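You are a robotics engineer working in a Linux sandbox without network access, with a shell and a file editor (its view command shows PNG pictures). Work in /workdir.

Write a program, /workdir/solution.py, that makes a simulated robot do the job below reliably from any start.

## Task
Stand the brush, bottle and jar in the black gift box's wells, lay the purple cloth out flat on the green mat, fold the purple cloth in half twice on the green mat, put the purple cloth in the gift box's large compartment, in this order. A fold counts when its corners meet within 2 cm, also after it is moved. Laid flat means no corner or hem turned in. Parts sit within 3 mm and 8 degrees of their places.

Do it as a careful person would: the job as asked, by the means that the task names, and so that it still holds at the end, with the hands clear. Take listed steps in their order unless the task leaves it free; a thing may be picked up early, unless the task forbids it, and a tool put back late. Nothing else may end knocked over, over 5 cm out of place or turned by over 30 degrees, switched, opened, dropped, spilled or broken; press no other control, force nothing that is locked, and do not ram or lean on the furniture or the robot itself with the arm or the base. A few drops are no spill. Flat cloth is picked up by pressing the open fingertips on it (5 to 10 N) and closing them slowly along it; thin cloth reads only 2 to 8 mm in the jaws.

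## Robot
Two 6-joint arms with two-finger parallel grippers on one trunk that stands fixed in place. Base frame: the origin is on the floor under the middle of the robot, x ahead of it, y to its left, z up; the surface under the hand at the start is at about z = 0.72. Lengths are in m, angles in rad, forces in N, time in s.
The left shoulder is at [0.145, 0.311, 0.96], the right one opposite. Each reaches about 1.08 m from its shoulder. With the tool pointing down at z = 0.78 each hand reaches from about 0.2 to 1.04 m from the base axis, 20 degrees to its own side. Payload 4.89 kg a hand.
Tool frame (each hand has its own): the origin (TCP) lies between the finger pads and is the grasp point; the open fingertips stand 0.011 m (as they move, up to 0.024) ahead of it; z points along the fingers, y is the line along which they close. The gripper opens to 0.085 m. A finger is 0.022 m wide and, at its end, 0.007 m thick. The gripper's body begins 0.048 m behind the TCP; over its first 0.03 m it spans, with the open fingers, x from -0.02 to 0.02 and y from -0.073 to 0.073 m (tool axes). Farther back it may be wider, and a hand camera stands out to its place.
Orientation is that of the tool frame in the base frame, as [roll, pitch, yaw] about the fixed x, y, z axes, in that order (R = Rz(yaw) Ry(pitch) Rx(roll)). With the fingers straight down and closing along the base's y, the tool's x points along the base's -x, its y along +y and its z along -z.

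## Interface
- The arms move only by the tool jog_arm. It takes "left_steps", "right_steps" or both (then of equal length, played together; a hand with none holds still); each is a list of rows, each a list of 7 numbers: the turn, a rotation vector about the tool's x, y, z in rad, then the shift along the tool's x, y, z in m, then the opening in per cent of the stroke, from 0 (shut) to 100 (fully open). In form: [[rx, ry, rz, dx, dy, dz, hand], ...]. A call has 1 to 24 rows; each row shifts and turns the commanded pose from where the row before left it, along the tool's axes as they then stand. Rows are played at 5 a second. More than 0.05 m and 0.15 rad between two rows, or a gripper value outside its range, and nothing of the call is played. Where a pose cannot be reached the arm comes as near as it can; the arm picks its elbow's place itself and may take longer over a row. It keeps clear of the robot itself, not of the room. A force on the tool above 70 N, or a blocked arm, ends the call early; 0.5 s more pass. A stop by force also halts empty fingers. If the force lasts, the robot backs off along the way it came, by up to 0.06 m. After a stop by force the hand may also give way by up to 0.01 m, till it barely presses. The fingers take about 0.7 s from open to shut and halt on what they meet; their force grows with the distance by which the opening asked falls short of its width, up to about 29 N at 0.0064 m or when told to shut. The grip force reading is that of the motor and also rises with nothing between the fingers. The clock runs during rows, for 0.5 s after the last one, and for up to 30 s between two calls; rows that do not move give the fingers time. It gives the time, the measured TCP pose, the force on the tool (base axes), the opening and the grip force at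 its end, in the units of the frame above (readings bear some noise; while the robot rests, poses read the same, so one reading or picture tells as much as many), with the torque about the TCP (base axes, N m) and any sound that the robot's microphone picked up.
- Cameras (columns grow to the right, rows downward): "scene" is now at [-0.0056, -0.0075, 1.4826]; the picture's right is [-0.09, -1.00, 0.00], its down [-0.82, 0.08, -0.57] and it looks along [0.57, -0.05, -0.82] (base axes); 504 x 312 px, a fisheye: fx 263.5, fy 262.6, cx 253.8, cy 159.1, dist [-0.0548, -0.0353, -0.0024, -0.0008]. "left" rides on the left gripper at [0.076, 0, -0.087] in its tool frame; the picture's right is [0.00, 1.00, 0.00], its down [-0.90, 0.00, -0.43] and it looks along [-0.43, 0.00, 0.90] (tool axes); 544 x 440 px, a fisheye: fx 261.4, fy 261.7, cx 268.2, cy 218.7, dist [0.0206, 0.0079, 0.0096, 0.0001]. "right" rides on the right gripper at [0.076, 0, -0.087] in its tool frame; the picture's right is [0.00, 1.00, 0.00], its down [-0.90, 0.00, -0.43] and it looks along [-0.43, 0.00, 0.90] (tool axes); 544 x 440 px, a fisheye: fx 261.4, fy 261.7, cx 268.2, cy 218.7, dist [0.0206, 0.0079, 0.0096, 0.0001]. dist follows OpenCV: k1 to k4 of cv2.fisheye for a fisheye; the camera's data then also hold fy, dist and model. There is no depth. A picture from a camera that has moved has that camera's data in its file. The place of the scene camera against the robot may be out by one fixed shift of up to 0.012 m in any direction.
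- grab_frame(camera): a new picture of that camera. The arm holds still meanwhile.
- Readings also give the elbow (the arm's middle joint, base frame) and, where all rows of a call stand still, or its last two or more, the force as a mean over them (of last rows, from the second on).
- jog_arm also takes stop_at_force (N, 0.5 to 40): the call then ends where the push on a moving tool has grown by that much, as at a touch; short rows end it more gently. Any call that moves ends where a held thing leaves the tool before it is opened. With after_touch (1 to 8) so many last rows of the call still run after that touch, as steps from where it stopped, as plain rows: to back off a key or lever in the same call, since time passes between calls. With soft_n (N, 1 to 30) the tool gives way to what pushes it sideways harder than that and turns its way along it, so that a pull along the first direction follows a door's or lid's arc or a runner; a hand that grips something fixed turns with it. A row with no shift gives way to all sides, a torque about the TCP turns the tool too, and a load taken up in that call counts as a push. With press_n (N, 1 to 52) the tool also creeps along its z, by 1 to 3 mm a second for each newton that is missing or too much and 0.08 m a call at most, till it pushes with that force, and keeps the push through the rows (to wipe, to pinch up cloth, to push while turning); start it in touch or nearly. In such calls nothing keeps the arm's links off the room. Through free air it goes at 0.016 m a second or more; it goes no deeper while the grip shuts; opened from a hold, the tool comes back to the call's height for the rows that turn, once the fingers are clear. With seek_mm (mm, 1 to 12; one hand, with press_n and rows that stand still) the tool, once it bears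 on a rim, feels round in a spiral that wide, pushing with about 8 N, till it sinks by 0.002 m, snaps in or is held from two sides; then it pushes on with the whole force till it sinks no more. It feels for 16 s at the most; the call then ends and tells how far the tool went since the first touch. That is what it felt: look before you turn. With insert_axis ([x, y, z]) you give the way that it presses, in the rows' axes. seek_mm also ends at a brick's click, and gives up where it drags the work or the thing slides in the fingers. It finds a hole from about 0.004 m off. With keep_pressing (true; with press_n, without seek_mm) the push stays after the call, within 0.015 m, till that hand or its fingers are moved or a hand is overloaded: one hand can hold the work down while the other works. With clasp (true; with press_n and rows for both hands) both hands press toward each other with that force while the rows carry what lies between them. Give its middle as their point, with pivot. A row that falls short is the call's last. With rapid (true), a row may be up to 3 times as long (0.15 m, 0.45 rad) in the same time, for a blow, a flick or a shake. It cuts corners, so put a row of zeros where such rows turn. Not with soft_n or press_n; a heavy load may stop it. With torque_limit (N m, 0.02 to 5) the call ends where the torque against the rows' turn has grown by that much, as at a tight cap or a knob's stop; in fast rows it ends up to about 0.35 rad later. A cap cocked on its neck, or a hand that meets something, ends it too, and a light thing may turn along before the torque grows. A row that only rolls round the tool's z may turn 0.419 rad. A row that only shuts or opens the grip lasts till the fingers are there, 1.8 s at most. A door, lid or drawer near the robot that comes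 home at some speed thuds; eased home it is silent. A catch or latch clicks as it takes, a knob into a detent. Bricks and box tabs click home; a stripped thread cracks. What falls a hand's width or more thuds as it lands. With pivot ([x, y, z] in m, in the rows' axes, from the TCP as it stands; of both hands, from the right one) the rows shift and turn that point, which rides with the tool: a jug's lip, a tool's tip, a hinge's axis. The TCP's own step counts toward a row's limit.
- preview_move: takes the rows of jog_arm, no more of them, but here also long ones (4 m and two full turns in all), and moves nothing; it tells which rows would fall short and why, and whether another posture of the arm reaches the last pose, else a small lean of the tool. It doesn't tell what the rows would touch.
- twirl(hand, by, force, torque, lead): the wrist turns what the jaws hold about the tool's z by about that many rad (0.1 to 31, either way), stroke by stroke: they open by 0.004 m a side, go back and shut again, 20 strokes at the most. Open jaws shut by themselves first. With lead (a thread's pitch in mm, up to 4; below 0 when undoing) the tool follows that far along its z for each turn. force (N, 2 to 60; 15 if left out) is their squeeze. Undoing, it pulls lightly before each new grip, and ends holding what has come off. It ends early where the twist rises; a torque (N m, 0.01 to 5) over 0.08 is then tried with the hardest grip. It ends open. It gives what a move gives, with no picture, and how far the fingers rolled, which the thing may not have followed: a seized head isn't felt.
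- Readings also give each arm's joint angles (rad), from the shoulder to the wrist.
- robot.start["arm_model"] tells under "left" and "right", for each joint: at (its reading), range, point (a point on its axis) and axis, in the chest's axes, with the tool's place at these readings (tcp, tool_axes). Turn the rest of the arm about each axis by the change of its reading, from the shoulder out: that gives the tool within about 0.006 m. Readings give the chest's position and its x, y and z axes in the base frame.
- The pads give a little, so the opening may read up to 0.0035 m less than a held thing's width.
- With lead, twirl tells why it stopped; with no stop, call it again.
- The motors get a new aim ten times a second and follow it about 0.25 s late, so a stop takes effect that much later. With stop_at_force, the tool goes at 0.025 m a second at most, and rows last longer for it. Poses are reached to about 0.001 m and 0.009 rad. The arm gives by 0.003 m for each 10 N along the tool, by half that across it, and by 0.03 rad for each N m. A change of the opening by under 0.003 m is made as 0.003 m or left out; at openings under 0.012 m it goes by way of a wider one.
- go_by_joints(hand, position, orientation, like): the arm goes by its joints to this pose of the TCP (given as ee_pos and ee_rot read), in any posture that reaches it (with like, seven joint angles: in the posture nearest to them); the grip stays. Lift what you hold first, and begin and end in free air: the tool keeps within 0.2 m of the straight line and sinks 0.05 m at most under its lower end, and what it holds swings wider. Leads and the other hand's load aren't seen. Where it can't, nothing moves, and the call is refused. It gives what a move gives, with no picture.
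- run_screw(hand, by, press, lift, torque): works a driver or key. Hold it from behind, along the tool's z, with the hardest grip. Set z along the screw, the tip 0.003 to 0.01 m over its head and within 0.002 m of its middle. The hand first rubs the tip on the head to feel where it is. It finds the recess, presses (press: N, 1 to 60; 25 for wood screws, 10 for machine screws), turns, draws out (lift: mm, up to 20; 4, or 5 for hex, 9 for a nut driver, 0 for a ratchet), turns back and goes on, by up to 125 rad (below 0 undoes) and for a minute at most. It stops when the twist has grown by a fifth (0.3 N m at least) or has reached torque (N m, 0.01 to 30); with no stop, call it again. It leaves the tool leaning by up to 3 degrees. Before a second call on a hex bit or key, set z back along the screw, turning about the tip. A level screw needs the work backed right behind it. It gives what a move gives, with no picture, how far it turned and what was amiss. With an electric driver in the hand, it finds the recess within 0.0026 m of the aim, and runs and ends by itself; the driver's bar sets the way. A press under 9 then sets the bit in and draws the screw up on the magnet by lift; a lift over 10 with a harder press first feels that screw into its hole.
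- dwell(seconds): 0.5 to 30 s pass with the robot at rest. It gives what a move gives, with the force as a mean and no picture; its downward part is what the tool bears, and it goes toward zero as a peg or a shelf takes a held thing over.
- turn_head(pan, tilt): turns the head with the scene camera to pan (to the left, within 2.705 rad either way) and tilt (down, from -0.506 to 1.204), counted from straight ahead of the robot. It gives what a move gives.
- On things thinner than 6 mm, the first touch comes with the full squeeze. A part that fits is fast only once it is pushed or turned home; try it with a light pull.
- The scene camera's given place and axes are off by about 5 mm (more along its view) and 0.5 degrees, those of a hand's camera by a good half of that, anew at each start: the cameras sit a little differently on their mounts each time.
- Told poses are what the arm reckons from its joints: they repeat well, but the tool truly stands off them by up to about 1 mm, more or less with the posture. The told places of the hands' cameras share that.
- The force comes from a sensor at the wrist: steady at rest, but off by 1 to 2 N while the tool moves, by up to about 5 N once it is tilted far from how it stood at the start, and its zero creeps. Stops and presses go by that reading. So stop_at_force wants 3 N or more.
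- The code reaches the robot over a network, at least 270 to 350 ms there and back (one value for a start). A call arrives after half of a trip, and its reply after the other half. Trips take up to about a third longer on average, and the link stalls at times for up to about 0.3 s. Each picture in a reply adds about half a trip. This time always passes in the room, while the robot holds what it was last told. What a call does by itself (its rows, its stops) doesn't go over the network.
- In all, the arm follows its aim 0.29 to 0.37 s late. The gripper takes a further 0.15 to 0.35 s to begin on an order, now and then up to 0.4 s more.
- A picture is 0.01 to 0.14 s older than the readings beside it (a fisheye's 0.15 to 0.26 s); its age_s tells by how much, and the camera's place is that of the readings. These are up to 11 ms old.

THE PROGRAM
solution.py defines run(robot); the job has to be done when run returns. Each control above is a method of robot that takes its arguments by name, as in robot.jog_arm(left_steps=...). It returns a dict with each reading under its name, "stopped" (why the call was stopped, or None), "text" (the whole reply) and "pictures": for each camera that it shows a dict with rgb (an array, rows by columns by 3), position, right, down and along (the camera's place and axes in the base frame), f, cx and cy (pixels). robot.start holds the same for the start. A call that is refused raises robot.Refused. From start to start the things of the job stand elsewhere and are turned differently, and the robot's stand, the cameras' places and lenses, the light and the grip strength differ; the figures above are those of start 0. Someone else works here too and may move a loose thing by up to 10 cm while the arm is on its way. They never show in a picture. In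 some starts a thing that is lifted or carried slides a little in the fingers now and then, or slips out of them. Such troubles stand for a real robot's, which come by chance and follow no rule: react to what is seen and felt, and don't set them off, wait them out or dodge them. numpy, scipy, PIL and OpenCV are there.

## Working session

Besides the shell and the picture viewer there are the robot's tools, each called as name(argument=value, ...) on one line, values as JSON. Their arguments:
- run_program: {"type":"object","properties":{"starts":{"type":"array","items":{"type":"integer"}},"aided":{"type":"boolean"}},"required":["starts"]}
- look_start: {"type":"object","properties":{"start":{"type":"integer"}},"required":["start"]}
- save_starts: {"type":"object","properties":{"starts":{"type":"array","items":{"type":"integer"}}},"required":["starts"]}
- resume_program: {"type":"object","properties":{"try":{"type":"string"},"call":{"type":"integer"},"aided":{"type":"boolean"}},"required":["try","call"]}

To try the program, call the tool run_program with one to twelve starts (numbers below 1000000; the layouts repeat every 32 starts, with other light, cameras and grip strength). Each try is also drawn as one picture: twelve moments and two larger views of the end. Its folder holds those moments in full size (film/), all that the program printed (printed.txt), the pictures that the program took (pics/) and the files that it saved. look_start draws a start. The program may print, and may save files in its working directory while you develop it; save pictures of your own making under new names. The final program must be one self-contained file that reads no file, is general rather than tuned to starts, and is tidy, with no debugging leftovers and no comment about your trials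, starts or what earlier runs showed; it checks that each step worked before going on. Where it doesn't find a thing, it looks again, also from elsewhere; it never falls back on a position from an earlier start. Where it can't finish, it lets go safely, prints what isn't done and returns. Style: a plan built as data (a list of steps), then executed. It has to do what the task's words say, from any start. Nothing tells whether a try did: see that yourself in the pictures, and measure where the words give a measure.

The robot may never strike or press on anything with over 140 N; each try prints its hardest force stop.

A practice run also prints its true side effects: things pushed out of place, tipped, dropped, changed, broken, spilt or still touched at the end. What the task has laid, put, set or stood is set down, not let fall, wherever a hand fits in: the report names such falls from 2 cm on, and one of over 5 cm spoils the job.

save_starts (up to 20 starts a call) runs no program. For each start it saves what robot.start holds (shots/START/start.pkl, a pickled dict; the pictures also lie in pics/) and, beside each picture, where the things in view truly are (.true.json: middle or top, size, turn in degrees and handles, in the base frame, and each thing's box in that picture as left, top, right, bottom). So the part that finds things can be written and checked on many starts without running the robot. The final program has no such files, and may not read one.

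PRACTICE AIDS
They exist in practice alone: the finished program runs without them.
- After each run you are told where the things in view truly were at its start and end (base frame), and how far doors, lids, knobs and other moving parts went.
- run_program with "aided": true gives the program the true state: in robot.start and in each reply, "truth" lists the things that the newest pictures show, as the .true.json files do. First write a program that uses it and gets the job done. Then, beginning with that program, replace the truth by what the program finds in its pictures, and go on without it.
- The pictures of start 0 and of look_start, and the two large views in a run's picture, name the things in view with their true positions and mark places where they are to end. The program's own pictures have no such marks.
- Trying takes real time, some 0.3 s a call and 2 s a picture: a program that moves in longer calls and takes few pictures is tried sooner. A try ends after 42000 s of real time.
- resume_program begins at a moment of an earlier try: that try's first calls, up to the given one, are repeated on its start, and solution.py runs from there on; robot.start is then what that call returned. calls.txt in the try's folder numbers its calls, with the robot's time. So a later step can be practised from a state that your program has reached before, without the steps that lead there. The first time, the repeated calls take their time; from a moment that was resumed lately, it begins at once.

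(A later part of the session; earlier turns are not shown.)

```bash
cd /workdir && cat dev/cloth.py dev/fold.py dev/e11.py dev/dbg.py dev/mk.sh dev/grid.py
```

```text
# ---------------------------------------------------------------- laying the cloth out flat

class Spreader:
    """Works the cloth from a heap to lying flat on the mat.

    The corner that trails when the cloth is drawn over the table comes to lie free; taken with the next
    corner along its hem, it lets the cloth hang open.
    """

    def __init__(self, hands):
        self.hands, self.room, self.arms = hands, hands.room, hands.arms
        self.drawn = None        # the way the cloth was last drawn over the table

    def room_round(self, offset, half):
        """How far the box and the parts keep from an oblong at that offset from the mat's middle."""
        room = self.room
        points = (room.obstacles()[:, :2] - room.mat) @ np.transpose([room.out, room.to_box])
        return (np.abs(points - offset) - half).max(1).min()

    def mat_spot(self):
        """Where on the mat the cloth's middle is to lie: clear of the box, and handy for both arms."""
        room, lane = self.room, np.array([np.sign(self.room.middle) * 0.07, 0.0])

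        def cost(offset):
            centre = room.spot(*offset)
            lean = max(length(self.hands.lean_for(hand, centre + 0.125 * (room.out + side * room.left), 0.006))
                       for hand, side in zip(HANDS, (1, -1)))
            margins = np.append(MAT / 2 - np.abs(offset) - SIDE / 2, self.room_round(offset + lane, np.abs(lane) + SIDE / 2) - 0.015)
            return 1.5 * lean ** 2 + 12 * np.maximum(0.03 - margins, 0).sum() + length(centre - room.HANDY * room.out)
        return room.spot(*min(itertools.product(np.linspace(-0.055, 0.055, 9), np.linspace(-0.06, 0.06, 13)), key=cost))

    def work_spot(self):
        """The middle of a free stretch of table, handy for both arms."""
        room = self.room

        def cost(offset):
            centre = room.spot(*offset)
            nearest = centre[0] - 0.165 * abs(room.out[0]) - 0.15 * abs(room.left[0])
            strain = max(self.arms.stretch(hand, pose(centre + 0.15 * room.out, TABLE + 0.03)) for hand in HANDS)
            cramp = max(self.arms.cramp(hand, pose(centre - 0.16 * room.out, TABLE + 0.03)) for hand in HANDS)
            return 2.5 * max(cramp + 0.03, 0) + 30 * max(0.035 - self.room_round(offset, (0.19, 0.22)), 0) + 15 * max(0.33 - nearest, 0) \
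                + 3 * max(strain + 0.02, 0) + length(centre - (0.5, 0.0))
        outs = np.sign(room.middle) * np.linspace(0.0, 0.36, 25)
        return room.spot(*min(itertools.product(outs, np.linspace(-0.2, 0.2, 21)), key=cost))

    def turn_abreast(self, left, right):
        """The turn that brings hands at these two places side by side."""
        return wrap(bearing(self.room.left) - bearing(left[:2] - right[:2]))

    def abreast(self, xy, span, height, yaws):
        """Both hands side by side over xy."""
        return {hand: self.hands.reaching(hand, place, height, yaws[hand]) for hand, place in self.beside(xy, span).items()}

    def stretch(self, xy, height):
        """Lift the cloth with both hands and draw it just taut; returns the hands' distance and their yaws."""
        arms, hands = self.arms, self.hands
        left, right = map(hands.fingertips, HANDS)
        yaws = {hand: arms.pose(hand)[3] + self.turn_abreast(left, right) for hand in HANDS}
        span = length(left - right) - 0.005
        hands.carry([{hand: shifted(arms.pose(hand), z=0.12) for hand in HANDS}, self.abreast(xy, span, height, yaws)])
        free = OTHER[self.room.box_hand]
        hands.carry([{free: self.abreast(xy, min(span + 0.3, 0.86 - span), height, yaws)[free]}], step=0.006, stop_at_force=3.5)
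        taut = length(hands.fingertips("left") - hands.fingertips("right"))
        DBG.log("     span", round(span, 3), round(taut, 3)); DBG.held("taut", arms, HANDS, self.room.out)  # dbg
        return taut, yaws

    def beside(self, xy, span):
        return {hand: xy + side * span / 2 * self.room.left for hand, side in zip(HANDS, (1, -1))}

    def spread(self, lead):
        """Stretch the cloth between both hands, shake it and draw it out on the free table."""
        hands, middle = self.hands, self.work_spot()
        hands.seen_at = middle + 0.03 * lead
        span, yaws = self.stretch(middle, 0.38)
        hands.carry([self.abreast(middle, span - 0.01, 0.38, yaws)])
        hands.shake(HANDS)
        hands.draw_out(self.beside(middle + 0.16 * lead, span - 0.01), yaws, lead, 0.255, 0.05, last=0.01)
        hands.let_go(HANDS)
        self.drawn = lead

    def lay_on_mat(self, lead):
        """Stretch the cloth by the corners of a hem and draw it out on the mat, that hem ahead."""
        room, hands = self.room, self.hands
        hands.seen_at = self.mat_spot()
        finish = hands.seen_at + lead * (SIDE / 2 - 0.03)
        span, yaws = self.stretch(finish - lead * 0.33, 0.33)
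        hands.draw_out(self.beside(finish, span - 0.006), yaws, lead, 0.25, 0.12, last=0.006)
        for hand, side in zip(HANDS, (1, -1)):
            hands.unpinch(hand, -unit(lead + side * room.left), 0.06, V["unpinch"])
        hands.let_go(HANDS, 0.06)
        self.drawn = lead

    def smooth(self, outline, corners):
        """Stroke these corners outward, while the other finger holds the cloth."""
        hands = self.hands
        for corner in corners:
            stroke = pinch_at(corner, unit(outline.centre - corner), -0.006, 0.07)
            _, poses = min((hands.best_poses({hand: stroke}) for hand in HANDS), key=lambda each: each[0])
            for hand, q in (poses or {}).items():
                hands.approach({hand: shifted(q, stroke.inward * 0.029, 0.008)}, {hand: 0.012})
                hands.unpinch(hand, stroke.inward, stroke.opening, V["iron"])
                hands.let_go([hand], stroke.opening)

    def trail(self, hand):
        """Let the cloth hang from one hand and draw it out on the free table, away from the box."""
        arms, hands, middle, away = self.arms, self.hands, self.work_spot(), -self.room.to_box
        yaw, hands.seen_at = arms.pose(hand)[3], middle + 0.05 * away

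        def at(ahead, height):
            return {hand: hands.reaching(hand, middle + away * ahead, height, yaw)}
        self.room.bring({}, staying=[hand])
        hands.carry([{hand: arms.raised(hand, TABLE + 0.4)}, at(-0.05, 0.47)])
        hands.shake([hand])
        hands.carry([at(-0.19, 0.39), at(-0.06, 0.28), at(0.13, 0.09) if hand == self.room.box_hand else at(0.19, 0.04),
                     at(0.16 if hand == self.room.box_hand else 0.26, 0.016)])

    def take_any(self, hands, tips, margin=0.007):
        """Pinch the first of the tips that one of these hands can get at."""
        pinches = [{hand: pinch_at(tip.place, tip.inward, margin, 0.048)} for hand in hands for tip in tips]
        self.hands.pinch(next((each for each in pinches if self.hands.best_poses(each)[1]), pinches[0]))

    def take_up(self, outline, deep):
        """Take a heap with one hand, at a tip or, if `deep`, by the topmost layer further in."""
        tips = sorted(outline.tips(), key=lambda tip: 0.05 * abs(tip.angle - 1.4) - length(tip.place - outline.centre))
        DBG.state("heap", self.room, outline, marks=[tips[0].place])  # dbg
        self.take_any([OTHER[self.room.box_hand], self.room.box_hand], tips, 0.05 if deep else 0.007)

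    def open_out(self, hand):
        """Trail the cloth from the hand that holds it, take its far end with the other, and spread it."""
        hands = self.hands
        self.trail(hand)
        if hand == self.room.box_hand:
            return
        grip = hands.fingertips(hand)[:2]
        outline = hands.watch(OTHER[hand], grip + 0.3 * self.room.to_box, 0.28)
        if outline is None:
            raise Trouble("the purple cloth does not trail from the hand")
        tips = sorted(outline.tips(2.6), key=lambda tip: -length(tip.place - grip))
        shoulders = [tip for tip in tips if length(tip.place - tips[0].place) > 0.04
                     and length(tip.place - grip) > 0.72 * length(tips[0].place - grip)]
        DBG.state("kite", self.room, outline, marks=[(shoulders + tips)[0].place])  # dbg
        self.take_any([OTHER[hand]], shoulders + tips)
        self.spread(self.room.out)

    def best_hem(self, outline):
        """The pinches at the ends of the likeliest hem, the way it is to lead and how doubtful it is; or None."""
        room, best = self.room, (2.4, None)
        for doubt, ends in sorted(outline.hems(), key=lambda each: each[0])[:5]:
            behind = [0.0 if self.drawn is None else (outline.centre - end.place) @ self.drawn for end in ends]
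            cost = doubt + 1.0 - (8 * max(behind) if self.drawn is not None and outline.share < 0.88 else 4 * outline.share - 2)
            two_deep = outline.share < V["two"] and max(behind) > 0.05
            pinches = [pinch_at(end.place, end.inward, 0.045 if two_deep and back == max(behind) else V["corner"][0],
                                0.046 if two_deep else V["corner"][1]) for end, back in zip(ends, behind)]
            for lead, (left, right) in ((room.out, pinches[::-1]), (-room.out, pinches)):
                turn, held = self.turn_abreast(left.place, right.place), dict(left=left, right=right)
                if abs(turn) < 1.9 and cost < best[0]:
                    total = cost + 0.3 * (self.hands.best_poses(held, turn)[0] + abs(turn) + (not self.ends_on_mat(lead)))
                    if total < best[0]:
                        best = (total, (held, turn, lead, doubt))
        DBG.log("     best hem", round(best[0], 2), best[1] and (round(best[1][1], 2), best[1][2], round(best[1][3], 2)))  # dbg
        return best[1]

    def ends_on_mat(self, lead):
        """Whether there is table enough before the mat to draw the cloth onto it that way."""
        return self.room.middle * (lead @ self.room.out) < 0

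    def on_mat(self, outline):
        offsets = (outline.points - self.room.mat) @ np.transpose([self.room.out, self.room.to_box])
        return bool((np.abs(offsets) < MAT / 2).all())

    def put_down(self):
        """Lower whatever the hands still hold of the cloth to the table, and let go."""
        arms, hands = self.arms, self.hands
        for _ in range(3):
            with contextlib.suppress(Trouble):
                high = [hand for hand in hands.holding() if arms.place(hand)[2] > TABLE + 0.07]
                if high:
                    arms.move({hand: [hands.reaching(hand, hands.fingertips(hand)[:2], 0.03, arms.pose(hand)[3])] for hand in high})
                shut = [hand for hand in HANDS if arms.grip[hand] == 0]
                if shut:
                    hands.let_go(shut)
                return

    def lay_flat(self):
        """Returns the outline of the cloth as it lies flat on the mat."""
        arms, hands = self.arms, self.hands
        self.drawn, idle, takes, slack = None, 0, 0, 0.0
        for _ in range(24):
            if DBG.now() > V["cap"]: raise SystemExit  # dbg
            try:
                if len(hands.holding()) == 1 and arms.place(hands.holding()[0])[2] > TABLE + 0.12:
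                    arms.set_grips({OTHER[hands.holding()[0]]: STROKE})
                    self.open_out(hands.holding()[0])
                self.put_down()
                outline = hands.find()
                if outline.share > 0.92 and self.on_mat(outline):
                    DBG.state("rough", self.room, outline, 0.18)  # dbg
                    if outline.gaps.max() < 0.016 + slack and outline.sides.min() > SIDE - 0.014 - slack:
                        return outline
                    slack, idle = min(slack + 0.003, 0.006), 0
                hem = self.best_hem(outline) if idle < 5 and outline.share > 0.3 else None
                if hem is None:
                    idle, takes = 0, takes + 1
                    self.take_up(outline, deep=takes % 2 == 0)
                    self.open_out(hands.holding()[0])
                    continue
                pinches, turn, lead, doubt = hem
                DBG.state("hem", self.room, outline, marks=[each.place for each in pinches.values()])  # dbg
                idle += 1
                hands.pinch(pinches, turn=turn)
                self.drawn = None
                (self.lay_on_mat if doubt < 1.0 and outline.share > 0.55 and self.ends_on_mat(lead) else self.spread)(lead)
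            except Trouble as trouble:
                DBG.log("TROUBLE", trouble)  # dbg
                continue
        raise Trouble("the purple cloth does not come flat")

# ---------------------------------------------------------------- folding and stowing the cloth

class Folder:
    """Folds the flat cloth twice and puts it in the box.

    Lifted by the line of the fold, the cloth hangs doubled, and is laid down so.
    """

    def __init__(self, hands):
        self.hands, self.room, self.arms = hands, hands.room, hands.arms

    def middles(self, outline, way):
        """The middles of two opposite sides of the outline, the second further along `way`."""
        return [pair.mean(0) for pair in np.split(outline.corners[np.argsort(outline.corners @ way)], 2)]

    def lift(self, holders, height):
        arms = self.arms
        self.hands.carry([{hand: arms.raised(hand, TABLE + height + fingertip(0)) for hand in holders}], step=0.025)

    def fold_once(self, outline):
        room, arms, hands = self.room, self.arms, self.hands
        inset, opening, press, lean = V["fold1"]
        right, left = self.middles(outline, room.left)
        line = unit(left - right)
        lead = leftward(line) * np.sign(room.middle)
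        ends = dict(left=left - inset * line, right=right + inset * line)
        hands.pinch({hand: Pinch(ends[hand], lead, opening) for hand in HANDS}, outline, press=press)
        DBG.rel("pinched1", arms, HANDS, lead, True)  # dbg
        hang = SIDE / 2 - opening / 2
        self.lift(HANDS, hang + 0.035)
        DBG.rel("hanging1", arms, HANDS, lead)  # dbg
        hands.draw_out({hand: ends[hand] - lead * 0.015 for hand in HANDS}, {hand: arms.pose(hand)[3] for hand in HANDS},
                       lead, hang, 0.07, last=0.01, lean=lean, opening=0.03)
        DBG.rel("carried1", arms, HANDS, lead, True)  # dbg
        hands.let_go(HANDS, 0.034)
        outline = hands.find((left + right) / 2 - lead * SIDE / 4, height=0.26, turns=(-1.2, 1.2))
        DBG.state("fold1", room, outline, 0.18); DBG.first = DBG.folded(1, lead)  # dbg
        self.spine = lead
        return outline

    def fold_again(self, outline):
        room, arms, hands = self.room, self.arms, self.hands
        hand = OTHER[room.box_hand]
        for offset, opening, press in V["fold2"]:
            hems, spine = self.middles(outline, self.spine)
            across = unit(spine - hems)
            lead = leftward(across) * np.sign(leftward(across) @ room.to_box)
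            place = (hems + spine) / 2 + offset * across
            hands.pinch({hand: Pinch(place, lead, opening)}, outline, press=press)
< truncated lines 268-276 >
...BG.folded(1, self.spine)  # dbg
        else:
            return self.turn_end_over(outline)
        hang = np.hypot(SIDE / 2, 2.2 * offset) - opening / 2
        self.lift([hand], hang + 0.035)
        DBG.rel("hanging2", arms, [hand], lead, True)  # dbg
        end = place + lead * 0.06 - offset * across
        hands.draw_out({hand: end}, {hand: arms.pose(hand)[3]}, lead, hang, 0.06, last=0.014, lean=V["fold1"][3], opening=0.03)
        DBG.rel("carried2", arms, [hand], lead, True)  # dbg
        hands.let_go([hand], 0.036)
        outline = hands.find(end - lead * SIDE / 4, height=0.22, turns=(-1.2, 1.2), z=TABLE + 0.005)
        DBG.state("fold2", room, outline, 0.13); DBG.folded(2, lead)  # dbg
        self.spines = (lead, across)
        return outline

    def turn_end_over(self, outline):
        room, arms, hands = self.room, self.arms, self.hands
        hand = OTHER[room.box_hand]
        margin, opening, press, heel, lean, sweep = V["turn"]
        source, goal = self.middles(outline, room.to_box)
        way = unit(goal - source)
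        hands.pinch({hand: pinch_at(source - self.spine * 0.015, way, margin, opening)}, outline, press=press, heel=heel)
        arms.go(hand, shifted(arms.pose(hand), 0.01 * way, 0.02))
        DBG.log("turn pinch", V["turn"]); DBG.rel("pinched2", arms, [hand], way, True); DBG.folded(1, way)  # dbg
        xy, yaw, end = hands.fingertips(hand)[:2], arms.pose(hand)[3], goal - self.spine * 0.015 - way * (margin + opening - 0.003)
        arc = ((0.15, 0.06, 0.0), (0.35, 0.095, 0.0), (0.55, 0.1, 0.0), (0.8, 0.055, 0.0), (1.0, 0.012, 0.04))
        hands.carry([{hand: hands.reaching(hand, xy + share * (end - xy), height, yaw, gap, -way * lean * share)}
                     for share, height, gap in arc], step=0.02)
        DBG.rel("carried2", arms, [hand], way, True)  # dbg
        arms.set_grips({hand: 0.04}, 3)
        arms.go(hand, shifted(arms.pose(hand), way * sweep, 0.002), step=0.015)
        hands.let_go([hand], 0.04)
        outline = hands.find(goal - way * SIDE / 4, height=0.22, turns=(-1.2, 1.2), z=TABLE + 0.005)
        DBG.state("fold2", room, outline, 0.13); DBG.folded(2, way)  # dbg
        self.spines = (-way, self.spine)
        return outline

    def stow(self, outline):
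        room, arms, hands = self.room, self.arms, self.hands
        home, centre = room.box(COMPARTMENT), outline.corners.mean(0)
        hand = min(HANDS, key=lambda hand: max(arms.stretch(hand, pose(xy, TABLE + 0.05)) for xy in (home, centre)))
        margin, opening, press, heel, pin = V["stow"]
        edge = self.middles(outline, self.spines[0])[1]
        way, reach = unit(edge - centre), length(edge - centre)
        pinch = pinch_at(edge, -way, margin, opening)
        hands.pinch({hand: pinch._replace(shift=pinch.shift * pin)}, outline, press=press, heel=heel)
        arms.go(hand, shifted(arms.pose(hand), -0.01 * way, 0.025))
        DBG.log("stow pinch", V["stow"]); DBG.rel("pinched3", arms, [hand], way, True)  # dbg
        hang, yaw, obstacles, options = SIDE / 2 - 0.028, arms.pose(hand)[3], room.obstacles(), []
        floor = home[2] - TABLE
        for quarter in (0, 1, 3):
            lead = heading(bearing(room.box.axes[:, 0]) + quarter * np.pi / 2)
            finish = home[:2] + lead * (hang - SIDE / 4 + 0.003)
            q = hands.reaching(hand, finish, floor + 0.014, 0.0, 0.03)
            turned_yaw = arms.unwound(hand, shifted(q, yaw=yaw + bearing(lead) - bearing(way)))[3]
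            q = hands.reaching(hand, finish, floor + 0.014, turned_yaw, 0.03)
            options.append((2 * length(q[4:]) + 0.2 * arms.twist(hand, q) + 100 * max(0.012 - clearance(q, 0.04, obstacles), 0), lead, finish, turned_yaw))
        _, lead, finish, turned_yaw = min(options, key=lambda each: each[0])
        here = hands.fingertips(hand)[:2]
        hands.carry([{hand: hands.reaching(hand, here - way * hang * 0.5, hang, yaw)},
                     {hand: hands.reaching(hand, here - way * hang * 0.5, hang + 0.13, yaw)},
                     {hand: hands.reaching(hand, finish - lead * (hang + 0.04), hang + 0.13, turned_yaw)}], step=0.025, rest=2)
        DBG.rel("hanging3", arms, [hand], lead, True)  # dbg
        hands.draw_out({hand: finish}, {hand: turned_yaw}, lead, hang, 0.008, floor + 0.004, 0.01, V["fold1"][3], 0.03)
        hands.seen_at = home[:2]
        hands.let_go([hand], 0.036)
        outline = hands.find(home[:2], height=0.24, turns=(-1.2, 1.2), z=home[2] + 0.005)
        DBG.log("off lead/left", ((outline.corners.mean(0) - home[:2]) @ np.c_[lead, leftward(lead)] * 1000).round()); DBG.state("stowed", room, outline, 0.13); DBG.folded(2, lead)  # dbg

ORDER = [0, 4, 6, 8, 9, 13, 16, 19, 20, 21, 25, 31]
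K = ORDER.index(START) if START in ORDER else 0
F1 = [(0.02, 0.05, 7, 0.0), (0.03, 0.06, 7, 0.45), (0.02, 0.05, 10, 0.45), (0.035, 0.05, 6, 0.0)]
F2 = [[(0.0, 0.055, 6), (0.0, 0.07, 18), (0.055, 0.055, 9)],
      [(0.0, 0.055, 12), (0.0, 0.08, 30)],
      [(0.035, 0.06, 10), (0.055, 0.06, 10)],
      [(0.0, 0.055, 3), (-0.03, 0.055, 22)]]
TU = [(-0.006, 0.036, 9, 0.1, 0.5, 0.03), (-0.006, 0.042, 9, 0.14, 0.0, 0.06), (-0.006, 0.036, 12, 0.14, 0.0, 0.05)]
ST = [(-0.006, 0.05, 9, 0.12, 1), (-0.006, 0.055, 9, 0.12, 0), (-0.006, 0.045, 12, 0.18, 1)]


def variant(k):
    return dict(unpinch=[4, 8][k % 2], iron=[0, 4, 9][k % 3], two=0.53, corner=[(0.009, 0.05), (0.012, 0.046)][k // 2 % 2], cap=640,
                fold1=F1[(k + k // 4) % 4], fold2=F2[k % 4], turn=TU[k // 2 % 3], stow=ST[(k + k // 3) % 3])


V = variant(K)


def run(robot):
    room = Workplace(robot); DBG.arms = room.arms; DBG.note(robot.start); hands = Pincher(room); S = Spreader(hands); F = Folder(hands)
    room.survey(0); room.calibrate(0)
    try: room.find_box(room.handiest(room.box.place[:2]))
    except Trouble as t: DBG.log('TROUBLE', t)
    for k in range(K, K + 30, 5):
        V.update(variant(k)); DBG.log(V)
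        try:
            o = S.lay_flat()
            if V['iron']:
                S.smooth(o, o.corners[np.argsort(-o.gaps)[:3]])
                o = hands.find(); DBG.state('ironed', room, o, 0.18)
            o = F.fold_once(o)
            o = F.fold_again(o)
            F.stow(o)
        except Trouble as t:
            DBG.log('TROUBLE', t); S.put_down()
        except SystemExit:
            S.put_down(); break
        except Exception:
            DBG.log(traceback.format_exc()); print('crash'); break
        if DBG.now() > 520: break
    DBG.log('real', time.time() - DBG.t0)

import time, os, pickle, traceback
class _Dbg:
    def __init__(self):
        self.f = open('log.txt', 'w'); self.n = 0; self.arms = None; self.truth = {}; self.t0 = time.time(); self.views = 0
        os.makedirs('d', exist_ok=True)
    def now(self):
        return self.arms.readings['t'] if self.arms else 0
    def log(self, *a):
        with np.printoptions(precision=4, suppress=True, linewidth=200):
            print('%6.1f' % self.now(), *a, file=self.f, flush=True)
    def note(self, r):
        for t in r.get('truth') or []:
            self.truth[t['name']] = t
    def saw(self, arms, cam, view):
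        self.arms = arms; self.note(arms.readings); self.views += 1
        view.id = self.views; view.cam = cam; self.last = view
        pickle.dump(dict(view={k: v for k, v in view.__dict__.items()}, truth=dict(self.truth), readings={k: v for k, v in arms.readings.items() if k not in ('pictures', 'truth', 'text', 'arm_model')}), open('d/v%03d.pkl' % self.views, 'wb'))
    def corners(self):
        t = self.truth.get('purple cloth')
        return None if t is None else np.array(t['own_corners'])
    def cloth(self, tag):
        t = self.truth.get('purple cloth')
        if t:
            c = np.array(t['own_corners'])
            self.log(tag, 'TRUE open', t['lies_open'], 'top', t['top_z'], 'sides', np.linalg.norm(c - np.roll(c, -1, 0), axis=1).round(3), t['own_corners'], {k: v for k, v in t.items() if k not in ('name','centre','corners','own_corners','lies_open','top_z','box')})
    def pic(self, tag, view, centre, half=0.27, marks=(), outline=None, z=0.722, size=360):
        ch = Chart(centre, half, 2 * half / size, z)
        im = view.sample(view.rgb, ch.points).copy()
        P = lambda p: tuple(int(round(x)) for x in ch.cells(p[:2]))
        if outline is not None:
            for p in outline[::3]: cv2.circle(im, P(p), 0, (255, 255, 255), -1)
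        c = self.corners()
        if c is not None:
            for p in c: cv2.circle(im, P(p), 4, (255, 255, 0), 1)
        for p in marks: cv2.drawMarker(im, P(p), (255, 0, 0), cv2.MARKER_CROSS, 9, 1)
        im = np.ascontiguousarray(im.transpose(1, 0, 2)[::-1, ::-1])
        self.save(tag, im)
    def save(self, tag, im):
        self.n += 1
        cv2.imwrite('d/%03d_%s.png' % (self.n, tag), im[..., ::-1])
    NAMES = {'brush': 'velvet brush', 'bottle': 'cleaner bottle', 'jar': 'stylus gel jar'}
    def box(self, box, share):
        t = self.truth.get('black gift box')
        self.log('box', round(share, 2), t and ((box.place - t['centre'] + UP * 0.015) * 1000).round(1), t and round(np.degrees(wrap(bearing(box.axes[:, 0]) - np.radians(t['yaw']))), 1), 'tilt', round(np.degrees(box.tilt()), 1))
    def part(self, tag, part, frame, overlap):
        t = self.truth.get(self.NAMES[part.name])
        self.log(tag, part.name, round(overlap, 2), frame and t and ((frame(UP * part.height / 2) - t['centre']) * 1000).round(1), frame and round(np.degrees(frame.tilt())), t and t['tilt'])
    def inhand(self, tag, fitter, part, hand, held):
        v = fitter.arms.look(hand); t = self.truth.get(self.NAMES[part.name]); tool = fitter.arms.frame(hand)
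        want = tool * held.inverse(); f, o = part_closely(part, [v], want, (3, 1.5, 0.8)); m = UP * part.height / 2
        self.log('  inhand', tag, 'v', v.id, 'true', t and ((t['centre'] - want(m)) @ tool.axes * 1000).round(1), t and t['tilt'], 'seen', ((f(m) - want(m)) @ tool.axes * 1000).round(1), round(o, 2), 'open', fitter.arms.opening(hand))
        self.save(tag + part.name, v.rgb[100:380, 130:410])
    def seat(self, part):
        t, b = self.truth.get(self.NAMES[part.name]), self.truth.get('black gift box')
        if t and b:
            self.log('  TRUE seat', part.name, ((np.array(t['centre']) - b['centre'] + UP * (0.015 - part.height / 2)) @ turned(UP * np.radians(b['yaw'])) * 1000).round(1), 'tilt', t['tilt'], 'box', b['centre'], b['yaw'])
    def state(self, tag, room, outline=None, half=0.22, marks=()):
        """true corners in the table's frame (out, to_box, height), mm"""
        t = self.truth.get('purple cloth')
        if t:
            c = np.array(t['own_corners']); r = np.c_[(c[:, :2] - room.mat) @ room.out, (c[:, :2] - room.mat) @ room.to_box, c[:, 2] - TABLE]
            self.log(tag, 'v', self.views, 'open', t['lies_open'], 'top', round((t['top_z'] - TABLE) * 1000), 'sides', (np.linalg.norm(c - np.roll(c, -1, 0), axis=1) * 1000).round().astype(int), (r * 1000).round().astype(int).tolist())
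        if outline is not None:
            self.log('     seen', round(outline.share, 2), (outline.sides * 1000).round().astype(int), 'gaps', (outline.gaps * 1000).round().astype(int))
            self.pic(tag, self.last, outline.centre, half, marks, None)
    def held(self, tag, arms, hands, way, pic=False):
        """true corners against the fingertips (along way, leftward, up), mm"""
        self.truth.pop('purple cloth', None); v = arms.look(hands[0])
        if self.corners() is None: arms.look('scene')
        c = self.corners()
        if c is None: return
        for h in hands:
            d = c - arms.frame(h)(UP * 0.024); near = np.argsort(np.linalg.norm(d, axis=1))[:2 if len(hands) == 2 else 4]
            self.log('    ', tag, h, 'opening', arms.opening(h), (np.c_[d[near, :2] @ way, d[near, :2] @ leftward(way), d[near, 2]] * 1000).round().astype(int).tolist())
        if pic: self.save(tag, v.rgb[60:400, 100:440])
    def rel(self, tag, arms, hands, way, pic=False):
        """all true corners against the middle of the fingertips (along way, leftward, up), mm"""
        self.truth.pop('purple cloth', None); v = arms.look(hands[0])
        if self.corners() is None: arms.look('scene')
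        c = self.corners()
        if c is None: return
        d = c - np.mean([arms.frame(h)(UP * 0.024) for h in hands], 0)
        self.log('    ', tag, 'v', v.id, [arms.opening(h) for h in hands], (np.c_[d[:, :2] @ way, d[:, :2] @ leftward(way), d[:, 2]] * 1000).round().astype(int).tolist())
        if pic: self.save(tag, v.rgb[20:420, 40:504])
    first = 0.0
    def folded(self, times, way):
        c = self.corners()
        if c is None: return 0.0
        R = np.c_[way, leftward(way)]
        if times == 1:
            pairs = min(([(0, 1), (3, 2)], [(0, 3), (1, 2)]), key=lambda ps: sum(length(c[a] - c[b]) for a, b in ps))
            self.log('FOLDED1', [(round(length(c[a] - c[b]) * 1000), (np.append((c[a] - c[b])[:2] @ R, (c[a] - c[b])[2]) * 1000).round().astype(int).tolist()) for a, b in pairs])
            return max(length(c[a] - c[b]) for a, b in pairs)
        else:
            self.log('FOLDED2', round(np.linalg.norm(c[:, None] - c, axis=2).max() * 1000), (np.c_[(c - c.mean(0))[:, :2] @ R, c[:, 2] - TABLE] * 1000).round().astype(int).tolist())
DBG = _Dbg()
START = int(os.getcwd().split('start')[-1]) if 'start' in os.getcwd() else 0

#!/bin/sh
cd /workdir && cat dev/core.py dev/dbg.py dev/things.py dev/sheet.py dev/arms.py dev/room.py dev/parts.py dev/pinch.py dev/cloth.py dev/fold.py dev/$1.py > solution.py && python -m pyflakes solution.py 2>/dev/null | head; python -c "import ast;ast.parse(open('/workdir/solution.py').read())"
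"""grid.py RUNPREFIX CELL [pattern] : one row per start of the debug pictures"""
import sys,glob,re,os
from PIL import Image, ImageDraw
pre,cell=sys.argv[1],int(sys.argv[2]); pat=sys.argv[3] if len(sys.argv)>3 else ''
only=sys.argv[4].split(',') if len(sys.argv)>4 else None
runs=sorted(glob.glob(f'/workdir/runs/{pre}_*'),key=lambda r:int(re.findall(r'start(\d+)',r)[0]))
if only: runs=[r for r in runs if re.findall(r'start(\d+)',r)[0] in only]
rows=[[(re.findall(r'start(\d+)',r)[0],f) for f in sorted(glob.glob(r+'/d/*.png')) if re.search(pat,os.path.basename(f))] for r in runs]
maxc=2000//cell
if max(map(len,rows))>maxc or max(map(len,rows))*2<=maxc or os.environ.get('FLOW'):
    flat=[x for r in rows for x in r]; rows=[flat[i:i+maxc] for i in range(0,len(flat),maxc)]
W=Image.new('RGB',(cell*max(map(len,rows)),cell*len(rows)))
for i,r in enumerate(rows):
    for j,(s,f) in enumerate(r):
        im=Image.open(f).convert('RGB'); im.thumbnail((cell,cell),Image.LANCZOS) if max(im.size)>=cell else None
        if max(im.size)<cell: k=cell/max(im.size); im=im.resize((int(im.width*k),int(im.height*k)),Image.LANCZOS)
        ImageDraw.Draw(im).text((2,2),s+':'+os.path.basename(f)[:-4],fill=(255,255,0))
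        W.paste(im,(j*cell,i*cell))
W.save('/workdir/v/a.png'); print(W.size)
```

```bash
cd /workdir && cat dev/parts.py dev/e8.py
```

```text
# ---------------------------------------------------------------- standing the parts in their wells

# `held` is the hand's frame in the part's own; `pick` and `put` are the hand's poses at either end.
Carry = namedtuple("Carry", "cost hand held pick put opening")


class Fitter:
    """Stands the parts in the box's wells."""

    def __init__(self, room):
        self.room, self.arms = room, room.arms

    def seat(self, part):
        return self.room.box * Frame(at_height(part.well, BOX_FLOOR), np.eye(3))

    def strain(self, hand, q, opening, obstacles):
        """How awkward it is to come down to q; infinite where that cannot be done."""
        arms = self.arms
        if arms.stretch(hand, q) > -0.002 or arms.twist(hand, q) > arms.ROLL - 0.15:
            return np.inf
        free = min(clearance(shifted(q, z=z), opening, obstacles) for z in (0.0, 0.015, 0.035))
        if free < -0.001:
            return np.inf
        return 60 * max(0.008 - free, 0) + 0.04 * arms.twist(hand, q) + 12 * self.room.crowding(hand, q)

    def grasps(self, part, frame, pitch):
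        """The ways to grip the part with the fingers pitched so, each as (cost, hand's pose, its frame in the part's)."""
        lying = frame.tilt() > 0.8
        aim = frame(UP * (min(0.028, part.height / 2) if lying else part.hold))
        if lying:
            depth, yaws = 0.005, bearing(frame.axes[:, 2]) + np.array([0, np.pi])
        else:
            depth = (part.hold - part.lowest - 0.011 * np.sin(abs(pitch))) / np.cos(pitch)
            yaws = np.arange(24) * np.pi / 12 if part.round else bearing(frame.axes[:, 1]) + np.array([0, np.pi])
        for yaw in yaws:
            slope = 0.0 if part.round else np.arcsin(-frame.axes[:2, 2] @ heading(yaw))
            for roll in (0.0,) if part.round else (0.0, -0.12, 0.12, -0.24, 0.24):
                square = frame_of(pose(aim, aim[2], yaw, heading(yaw) * (pitch + slope)))
                back = Frame(UP * (depth - fingertip(part.width)), np.eye(3))
                rolled = Frame(aim, turned(at_height(heading(yaw), 0) * roll) @ square.axes)
                upright = frame if part.round else Frame(frame.place, turned(UP * yaw) @ turned([0, -slope, 0]) @ turned(UP * np.pi / 2))
                yield 3 * abs(roll), pose_of(rolled * back), upright.inverse() * square * back

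    def best_carry(self, part, goals, pitches):
        """The least awkward way to take the part to one of the goals (frames), or None."""
        frame, obstacles, best = self.room.parts[part.name], self.room.obstacles(part), None
        for hand in HANDS:
            for pitch in pitches:
                picks = []
                for cost, q, held in self.grasps(part, frame, pitch):
                    q = self.arms.unwound(hand, q)
                    picks += [(cost + extra + self.strain(hand, q, part.width + play, obstacles), q, held, part.width + play)
                              for extra, play in ((0.0, 0.02), (0.15, 0.008))]
                picks = sorted((each for each in picks if np.isfinite(each[0])), key=lambda each: each[0])
                for cost, pick, held, opening in picks[:1 if frame.tilt() < 0.8 else 4]:
                    for goal in goals:
                        put = self.arms.unwound(hand, pose_of(goal * held))
                        total = cost + 1.5 * abs(pitch) + self.strain(hand, put, part.width + 0.008, obstacles)
                        if total < (np.inf if best is None else best.cost):
                            best = Carry(total, hand, held, pick, put, opening)
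        return best

    def free_spot(self, part):
        """A place on the mat, clear of the things, that both hands come near."""
        room = self.room
        spots = [room.mat + a * room.out + b * room.left for a in np.linspace(-0.15, 0.15, 7) for b in np.linspace(-0.15, 0.15, 7)]
        obstacles = room.obstacles(part)[:, :2]
        return min(spots, key=lambda xy: max(length(xy - self.arms.shoulder[hand][:2]) for hand in HANDS)
                   + 5 * max(0.0, 0.13 - np.linalg.norm(obstacles - xy, axis=1).min()))

    def plan(self, part):
        """The next carry, and whether it ends in the well; else it ends on the mat, upright where it can."""
        frame, spot = self.room.parts[part.name], self.free_spot(part)
        spins = [Frame((0, 0, 0), turned(UP * yaw)) for yaw in np.arange(24) * np.pi / 12]
        standing = [Frame(at_height(spot, TABLE), spin.axes) for spin in spins]
        gentle = np.array([0.0, -0.08, 0.08, -0.16, 0.16, -0.25, 0.25, -0.35, 0.35, -0.45])
        if frame.tilt() < 0.8:
            carry = self.best_carry(part, [self.seat(part) * spin for spin in spins[::1 if part.round else 12]], gentle)
            if carry and carry.cost < 1.6:
                return carry, True
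            return self.best_carry(part, standing, gentle), False
        carry = self.best_carry(part, standing, (-1.0, -1.1)) if length(frame.place[:2] - spot) < 0.1 else None
        if carry is None:
            axes = turned(UP * (bearing(-self.room.to_box) - bearing(frame.axes[:, 2]))) @ frame.axes
            carry = self.best_carry(part, [Frame(at_height(spot, TABLE + part.width / 2) - axes[:, 2] * part.height / 2, axes)], gentle)
        return carry, False

    def still_there(self, part, hand):
        """Whether one more picture shows the part where it was measured."""
        known = self.room.parts[part.name]
        view = self.arms.look(hand)
        if not view.shows(known(UP * part.height)):
            return True
        frame, overlap = part_closely(part, [view], known, (1.5,))
        moved = view.cast(frame(UP * part.hold), TABLE) - view.cast(known(UP * part.hold), TABLE)
        DBG.log("still there", round(overlap, 2), moved * 1000)  # dbg
        return overlap > 0.4 and length(moved) < 0.004

    def pick(self, part, carry):
        arms, hand = self.arms, carry.hand
        self.room.bring({hand: shifted(carry.pick, z=0.075)}, STROKE)
        if not self.still_there(part, hand):
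            raise Trouble(f"the {part.name} has been moved")
        arms.go(hand, shifted(carry.pick, z=0.045), grip=carry.opening, rest=1)
        if arms.go(hand, carry.pick, step=0.006, stop_at_force=4):
            raise Trouble(f"the fingers met something on the way to the {part.name}")
        arms.go(hand, carry.pick, rest=1)
        error = frame_of(carry.pick).inverse() * arms.frame(hand)
        arms.play({hand: [(arms.pose(hand), opening) for opening in (part.width + 0.004, part.width - 0.003, 0.0, 0.0)]})
        DBG.log("gripped", arms.opening(hand), arms.squeeze(hand), error.place * 1000)  # dbg
        if not self.holds(part, hand):
            raise Trouble(f"the fingers missed the {part.name}")
        return carry.held * Frame(error.place * (1, 0, 1), error.axes)

    def holds(self, part, hand):
        return part.width - 0.006 < self.arms.opening(hand) < part.width + 0.003 and self.arms.squeeze(hand) > 3

    def carry_over(self, part, carry):
        """Lift the part just over what lies on its way, and bring it above its goal."""
        arms, hand = self.arms, carry.hand
        obstacles = self.room.obstacles(part)
        way = np.linspace(carry.pick[:2], carry.put[:2], 12)
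        near = np.linalg.norm(obstacles[:, None, :2] - way, axis=2).min(1) < 0.09
        z = obstacles[near, 2].max(initial=TABLE + 0.01) + 0.016 + length(carry.held.place)
        arms.go(hand, shifted(arms.pose(hand), z=0.015), step=0.008)
        DBG.inhand("lifted", self, part, hand, carry.held)  # dbg
        arms.go(hand, arms.raised(hand, z), shifted(carry.put, z=max(z - carry.put[2], 0.02)), step=0.03, rest=2)
        if not self.holds(part, hand):
            raise Slip(f"the {part.name} slipped from the fingers")

    def lower(self, hand, put):
        """Lower the held part to `put`; returns how far above it the part came to bear."""
        arms = self.arms
        arms.go(hand, shifted(put, z=0.018), step=0.012, rest=1)
        arms.go(hand, shifted(put, z=0.016), rest=1)
        arms.go(hand, shifted(put, z=-0.005), step=0.002, stop_at_force=4)
        DBG.log("lowered", (arms.place(hand) - put[:3]) * 1000, arms.readings[hand + "_force"])  # dbg
        return arms.place(hand)[2] - put[2]

    def let_go(self, part, hand):
        arms = self.arms
        arms.set_grips({hand: part.width + 0.008}, 4)
        arms.go(hand, shifted(arms.pose(hand), z=0.05), step=0.015)

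    def insert(self, part, carry, held):
        room, arms, hand = self.room, self.arms, carry.hand
        spin = self.seat(part).inverse() * frame_of(carry.put) * carry.held.inverse()
        box, share = box_closely([arms.look(hand)], room.box)
        DBG.inhand("over", self, part, hand, held); DBG.log("box check", share, (box.place - room.box.place) * 1000)  # dbg
        if share < 0.35 or length(box(at_height(part.well, 0)) - room.box(at_height(part.well, 0))) > 0.0025:
            room.find_box(hand)
        put = arms.unwound(hand, pose_of(self.seat(part) * spin * held))
        if length(arms.place(hand)[:2] - put[:2]) > 0.01:
            room.bring({hand: shifted(put, z=0.03)})
        if self.lower(hand, put) > 0.005:
            DBG.inhand("stuck", self, part, hand, held)  # dbg
            arms.play({hand: [(arms.pose(hand), 0.0)] * 3}, press_n=8, seek_mm=4, insert_axis=list(-arms.frame(hand).axes[2]))
            DBG.log("seek", (arms.place(hand) - put[:3]) * 1000, arms.readings["text"][:300])  # dbg
        self.let_go(part, hand)
        room.parts[part.name] = self.seat(part) * spin

    def seated(self, part):
        """Whether the part is seen to stand in its well."""
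        room = self.room
        xy = self.seat(part).place[:2]
        views = room.views_of(room.handiest(xy) if self.arms.place("left")[2] > room.HIGH < self.arms.place("right")[2]
                              else min(HANDS, key=lambda hand: self.arms.place(hand)[2]), xy, room.LOW + 0.005, (-1.57, 1.57))
        box, share = box_closely(views, room.box)
        if share > 0.35:
            room.box = box
        frame, overlap = part_closely(part, views, self.seat(part), sunk=INSERT_TOP - BOX_FLOOR)
        off = self.seat(part).inverse() * frame
        skew = 0.0 if part.round else max(off.tilt(), abs(wrap(bearing(off.axes[:, 0]), np.pi)))
        DBG.log("seated?", part.name, round(share, 2), round(overlap, 2), off(UP * part.hold) * 1000 - UP * part.hold * 1000, round(np.degrees(skew), 1)); DBG.seat(part)  # dbg
        miss = off(UP * part.hold) - UP * part.hold
        return share > 0.35 and overlap > 0.5 and length(miss[:2]) < 0.003 and abs(miss[2]) < 0.004 and skew < 0.09

    def stand(self, part, attempt):
        room = self.room
        for _ in range(4):
            if part.name not in room.parts:
                room.find_part(part)
            xy = room.parts[part.name].place[:2]
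            if not room.measure_part(part, room.handiest(xy)):
                room.find_part(part)
                continue
            carry, home = self.plan(part)
            if carry is None:
                raise Trouble(f"there is no room to grip the {part.name}")
            DBG.log("carry", part.name, home, round(carry.cost, 2), carry.hand, carry.pick, carry.put, carry.opening)  # dbg
            if home:
                if carry.hand != room.handiest(xy) and not room.measure_part(part, carry.hand):
                    continue
                room.find_box(carry.hand)
                carry, home = self.plan(part)
            held = self.pick(part, carry)
            self.carry_over(part, carry)
            if home:
                self.insert(part, carry, held)
                if self.seated(part):
                    return
                raise Trouble(f"the {part.name} does not sit in its well")
            self.lower(carry.hand, carry.put)
            self.let_go(part, carry.hand)
            room.parts[part.name] = frame_of(carry.put) * carry.held.inverse()
        raise Trouble(f"the {part.name} could not be brought to its well")

def run(robot):
    room = Workplace(robot); DBG.arms = room.arms; DBG.note(robot.start); fitter = Fitter(room)
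    steps = [room.survey, room.calibrate] + [lambda k, p=p: fitter.stand(p, k) for p in PARTS]
    for step in steps:
        for k in range(3):
            try:
                step(k); break
            except Trouble as t:
                DBG.log('TROUBLE', t)
                room.arms.set_grips({h: min(STROKE, room.arms.opening(h) + 0.01) for h in HANDS})
                room.arms.move({h: [room.arms.raised(h, room.LOW)] for h in HANDS})
            except Exception:
                DBG.log(traceback.format_exc()); print('crash'); return
    room.park(*HANDS); room.arms.look('scene')
    DBG.log('real', time.time() - DBG.t0)
```

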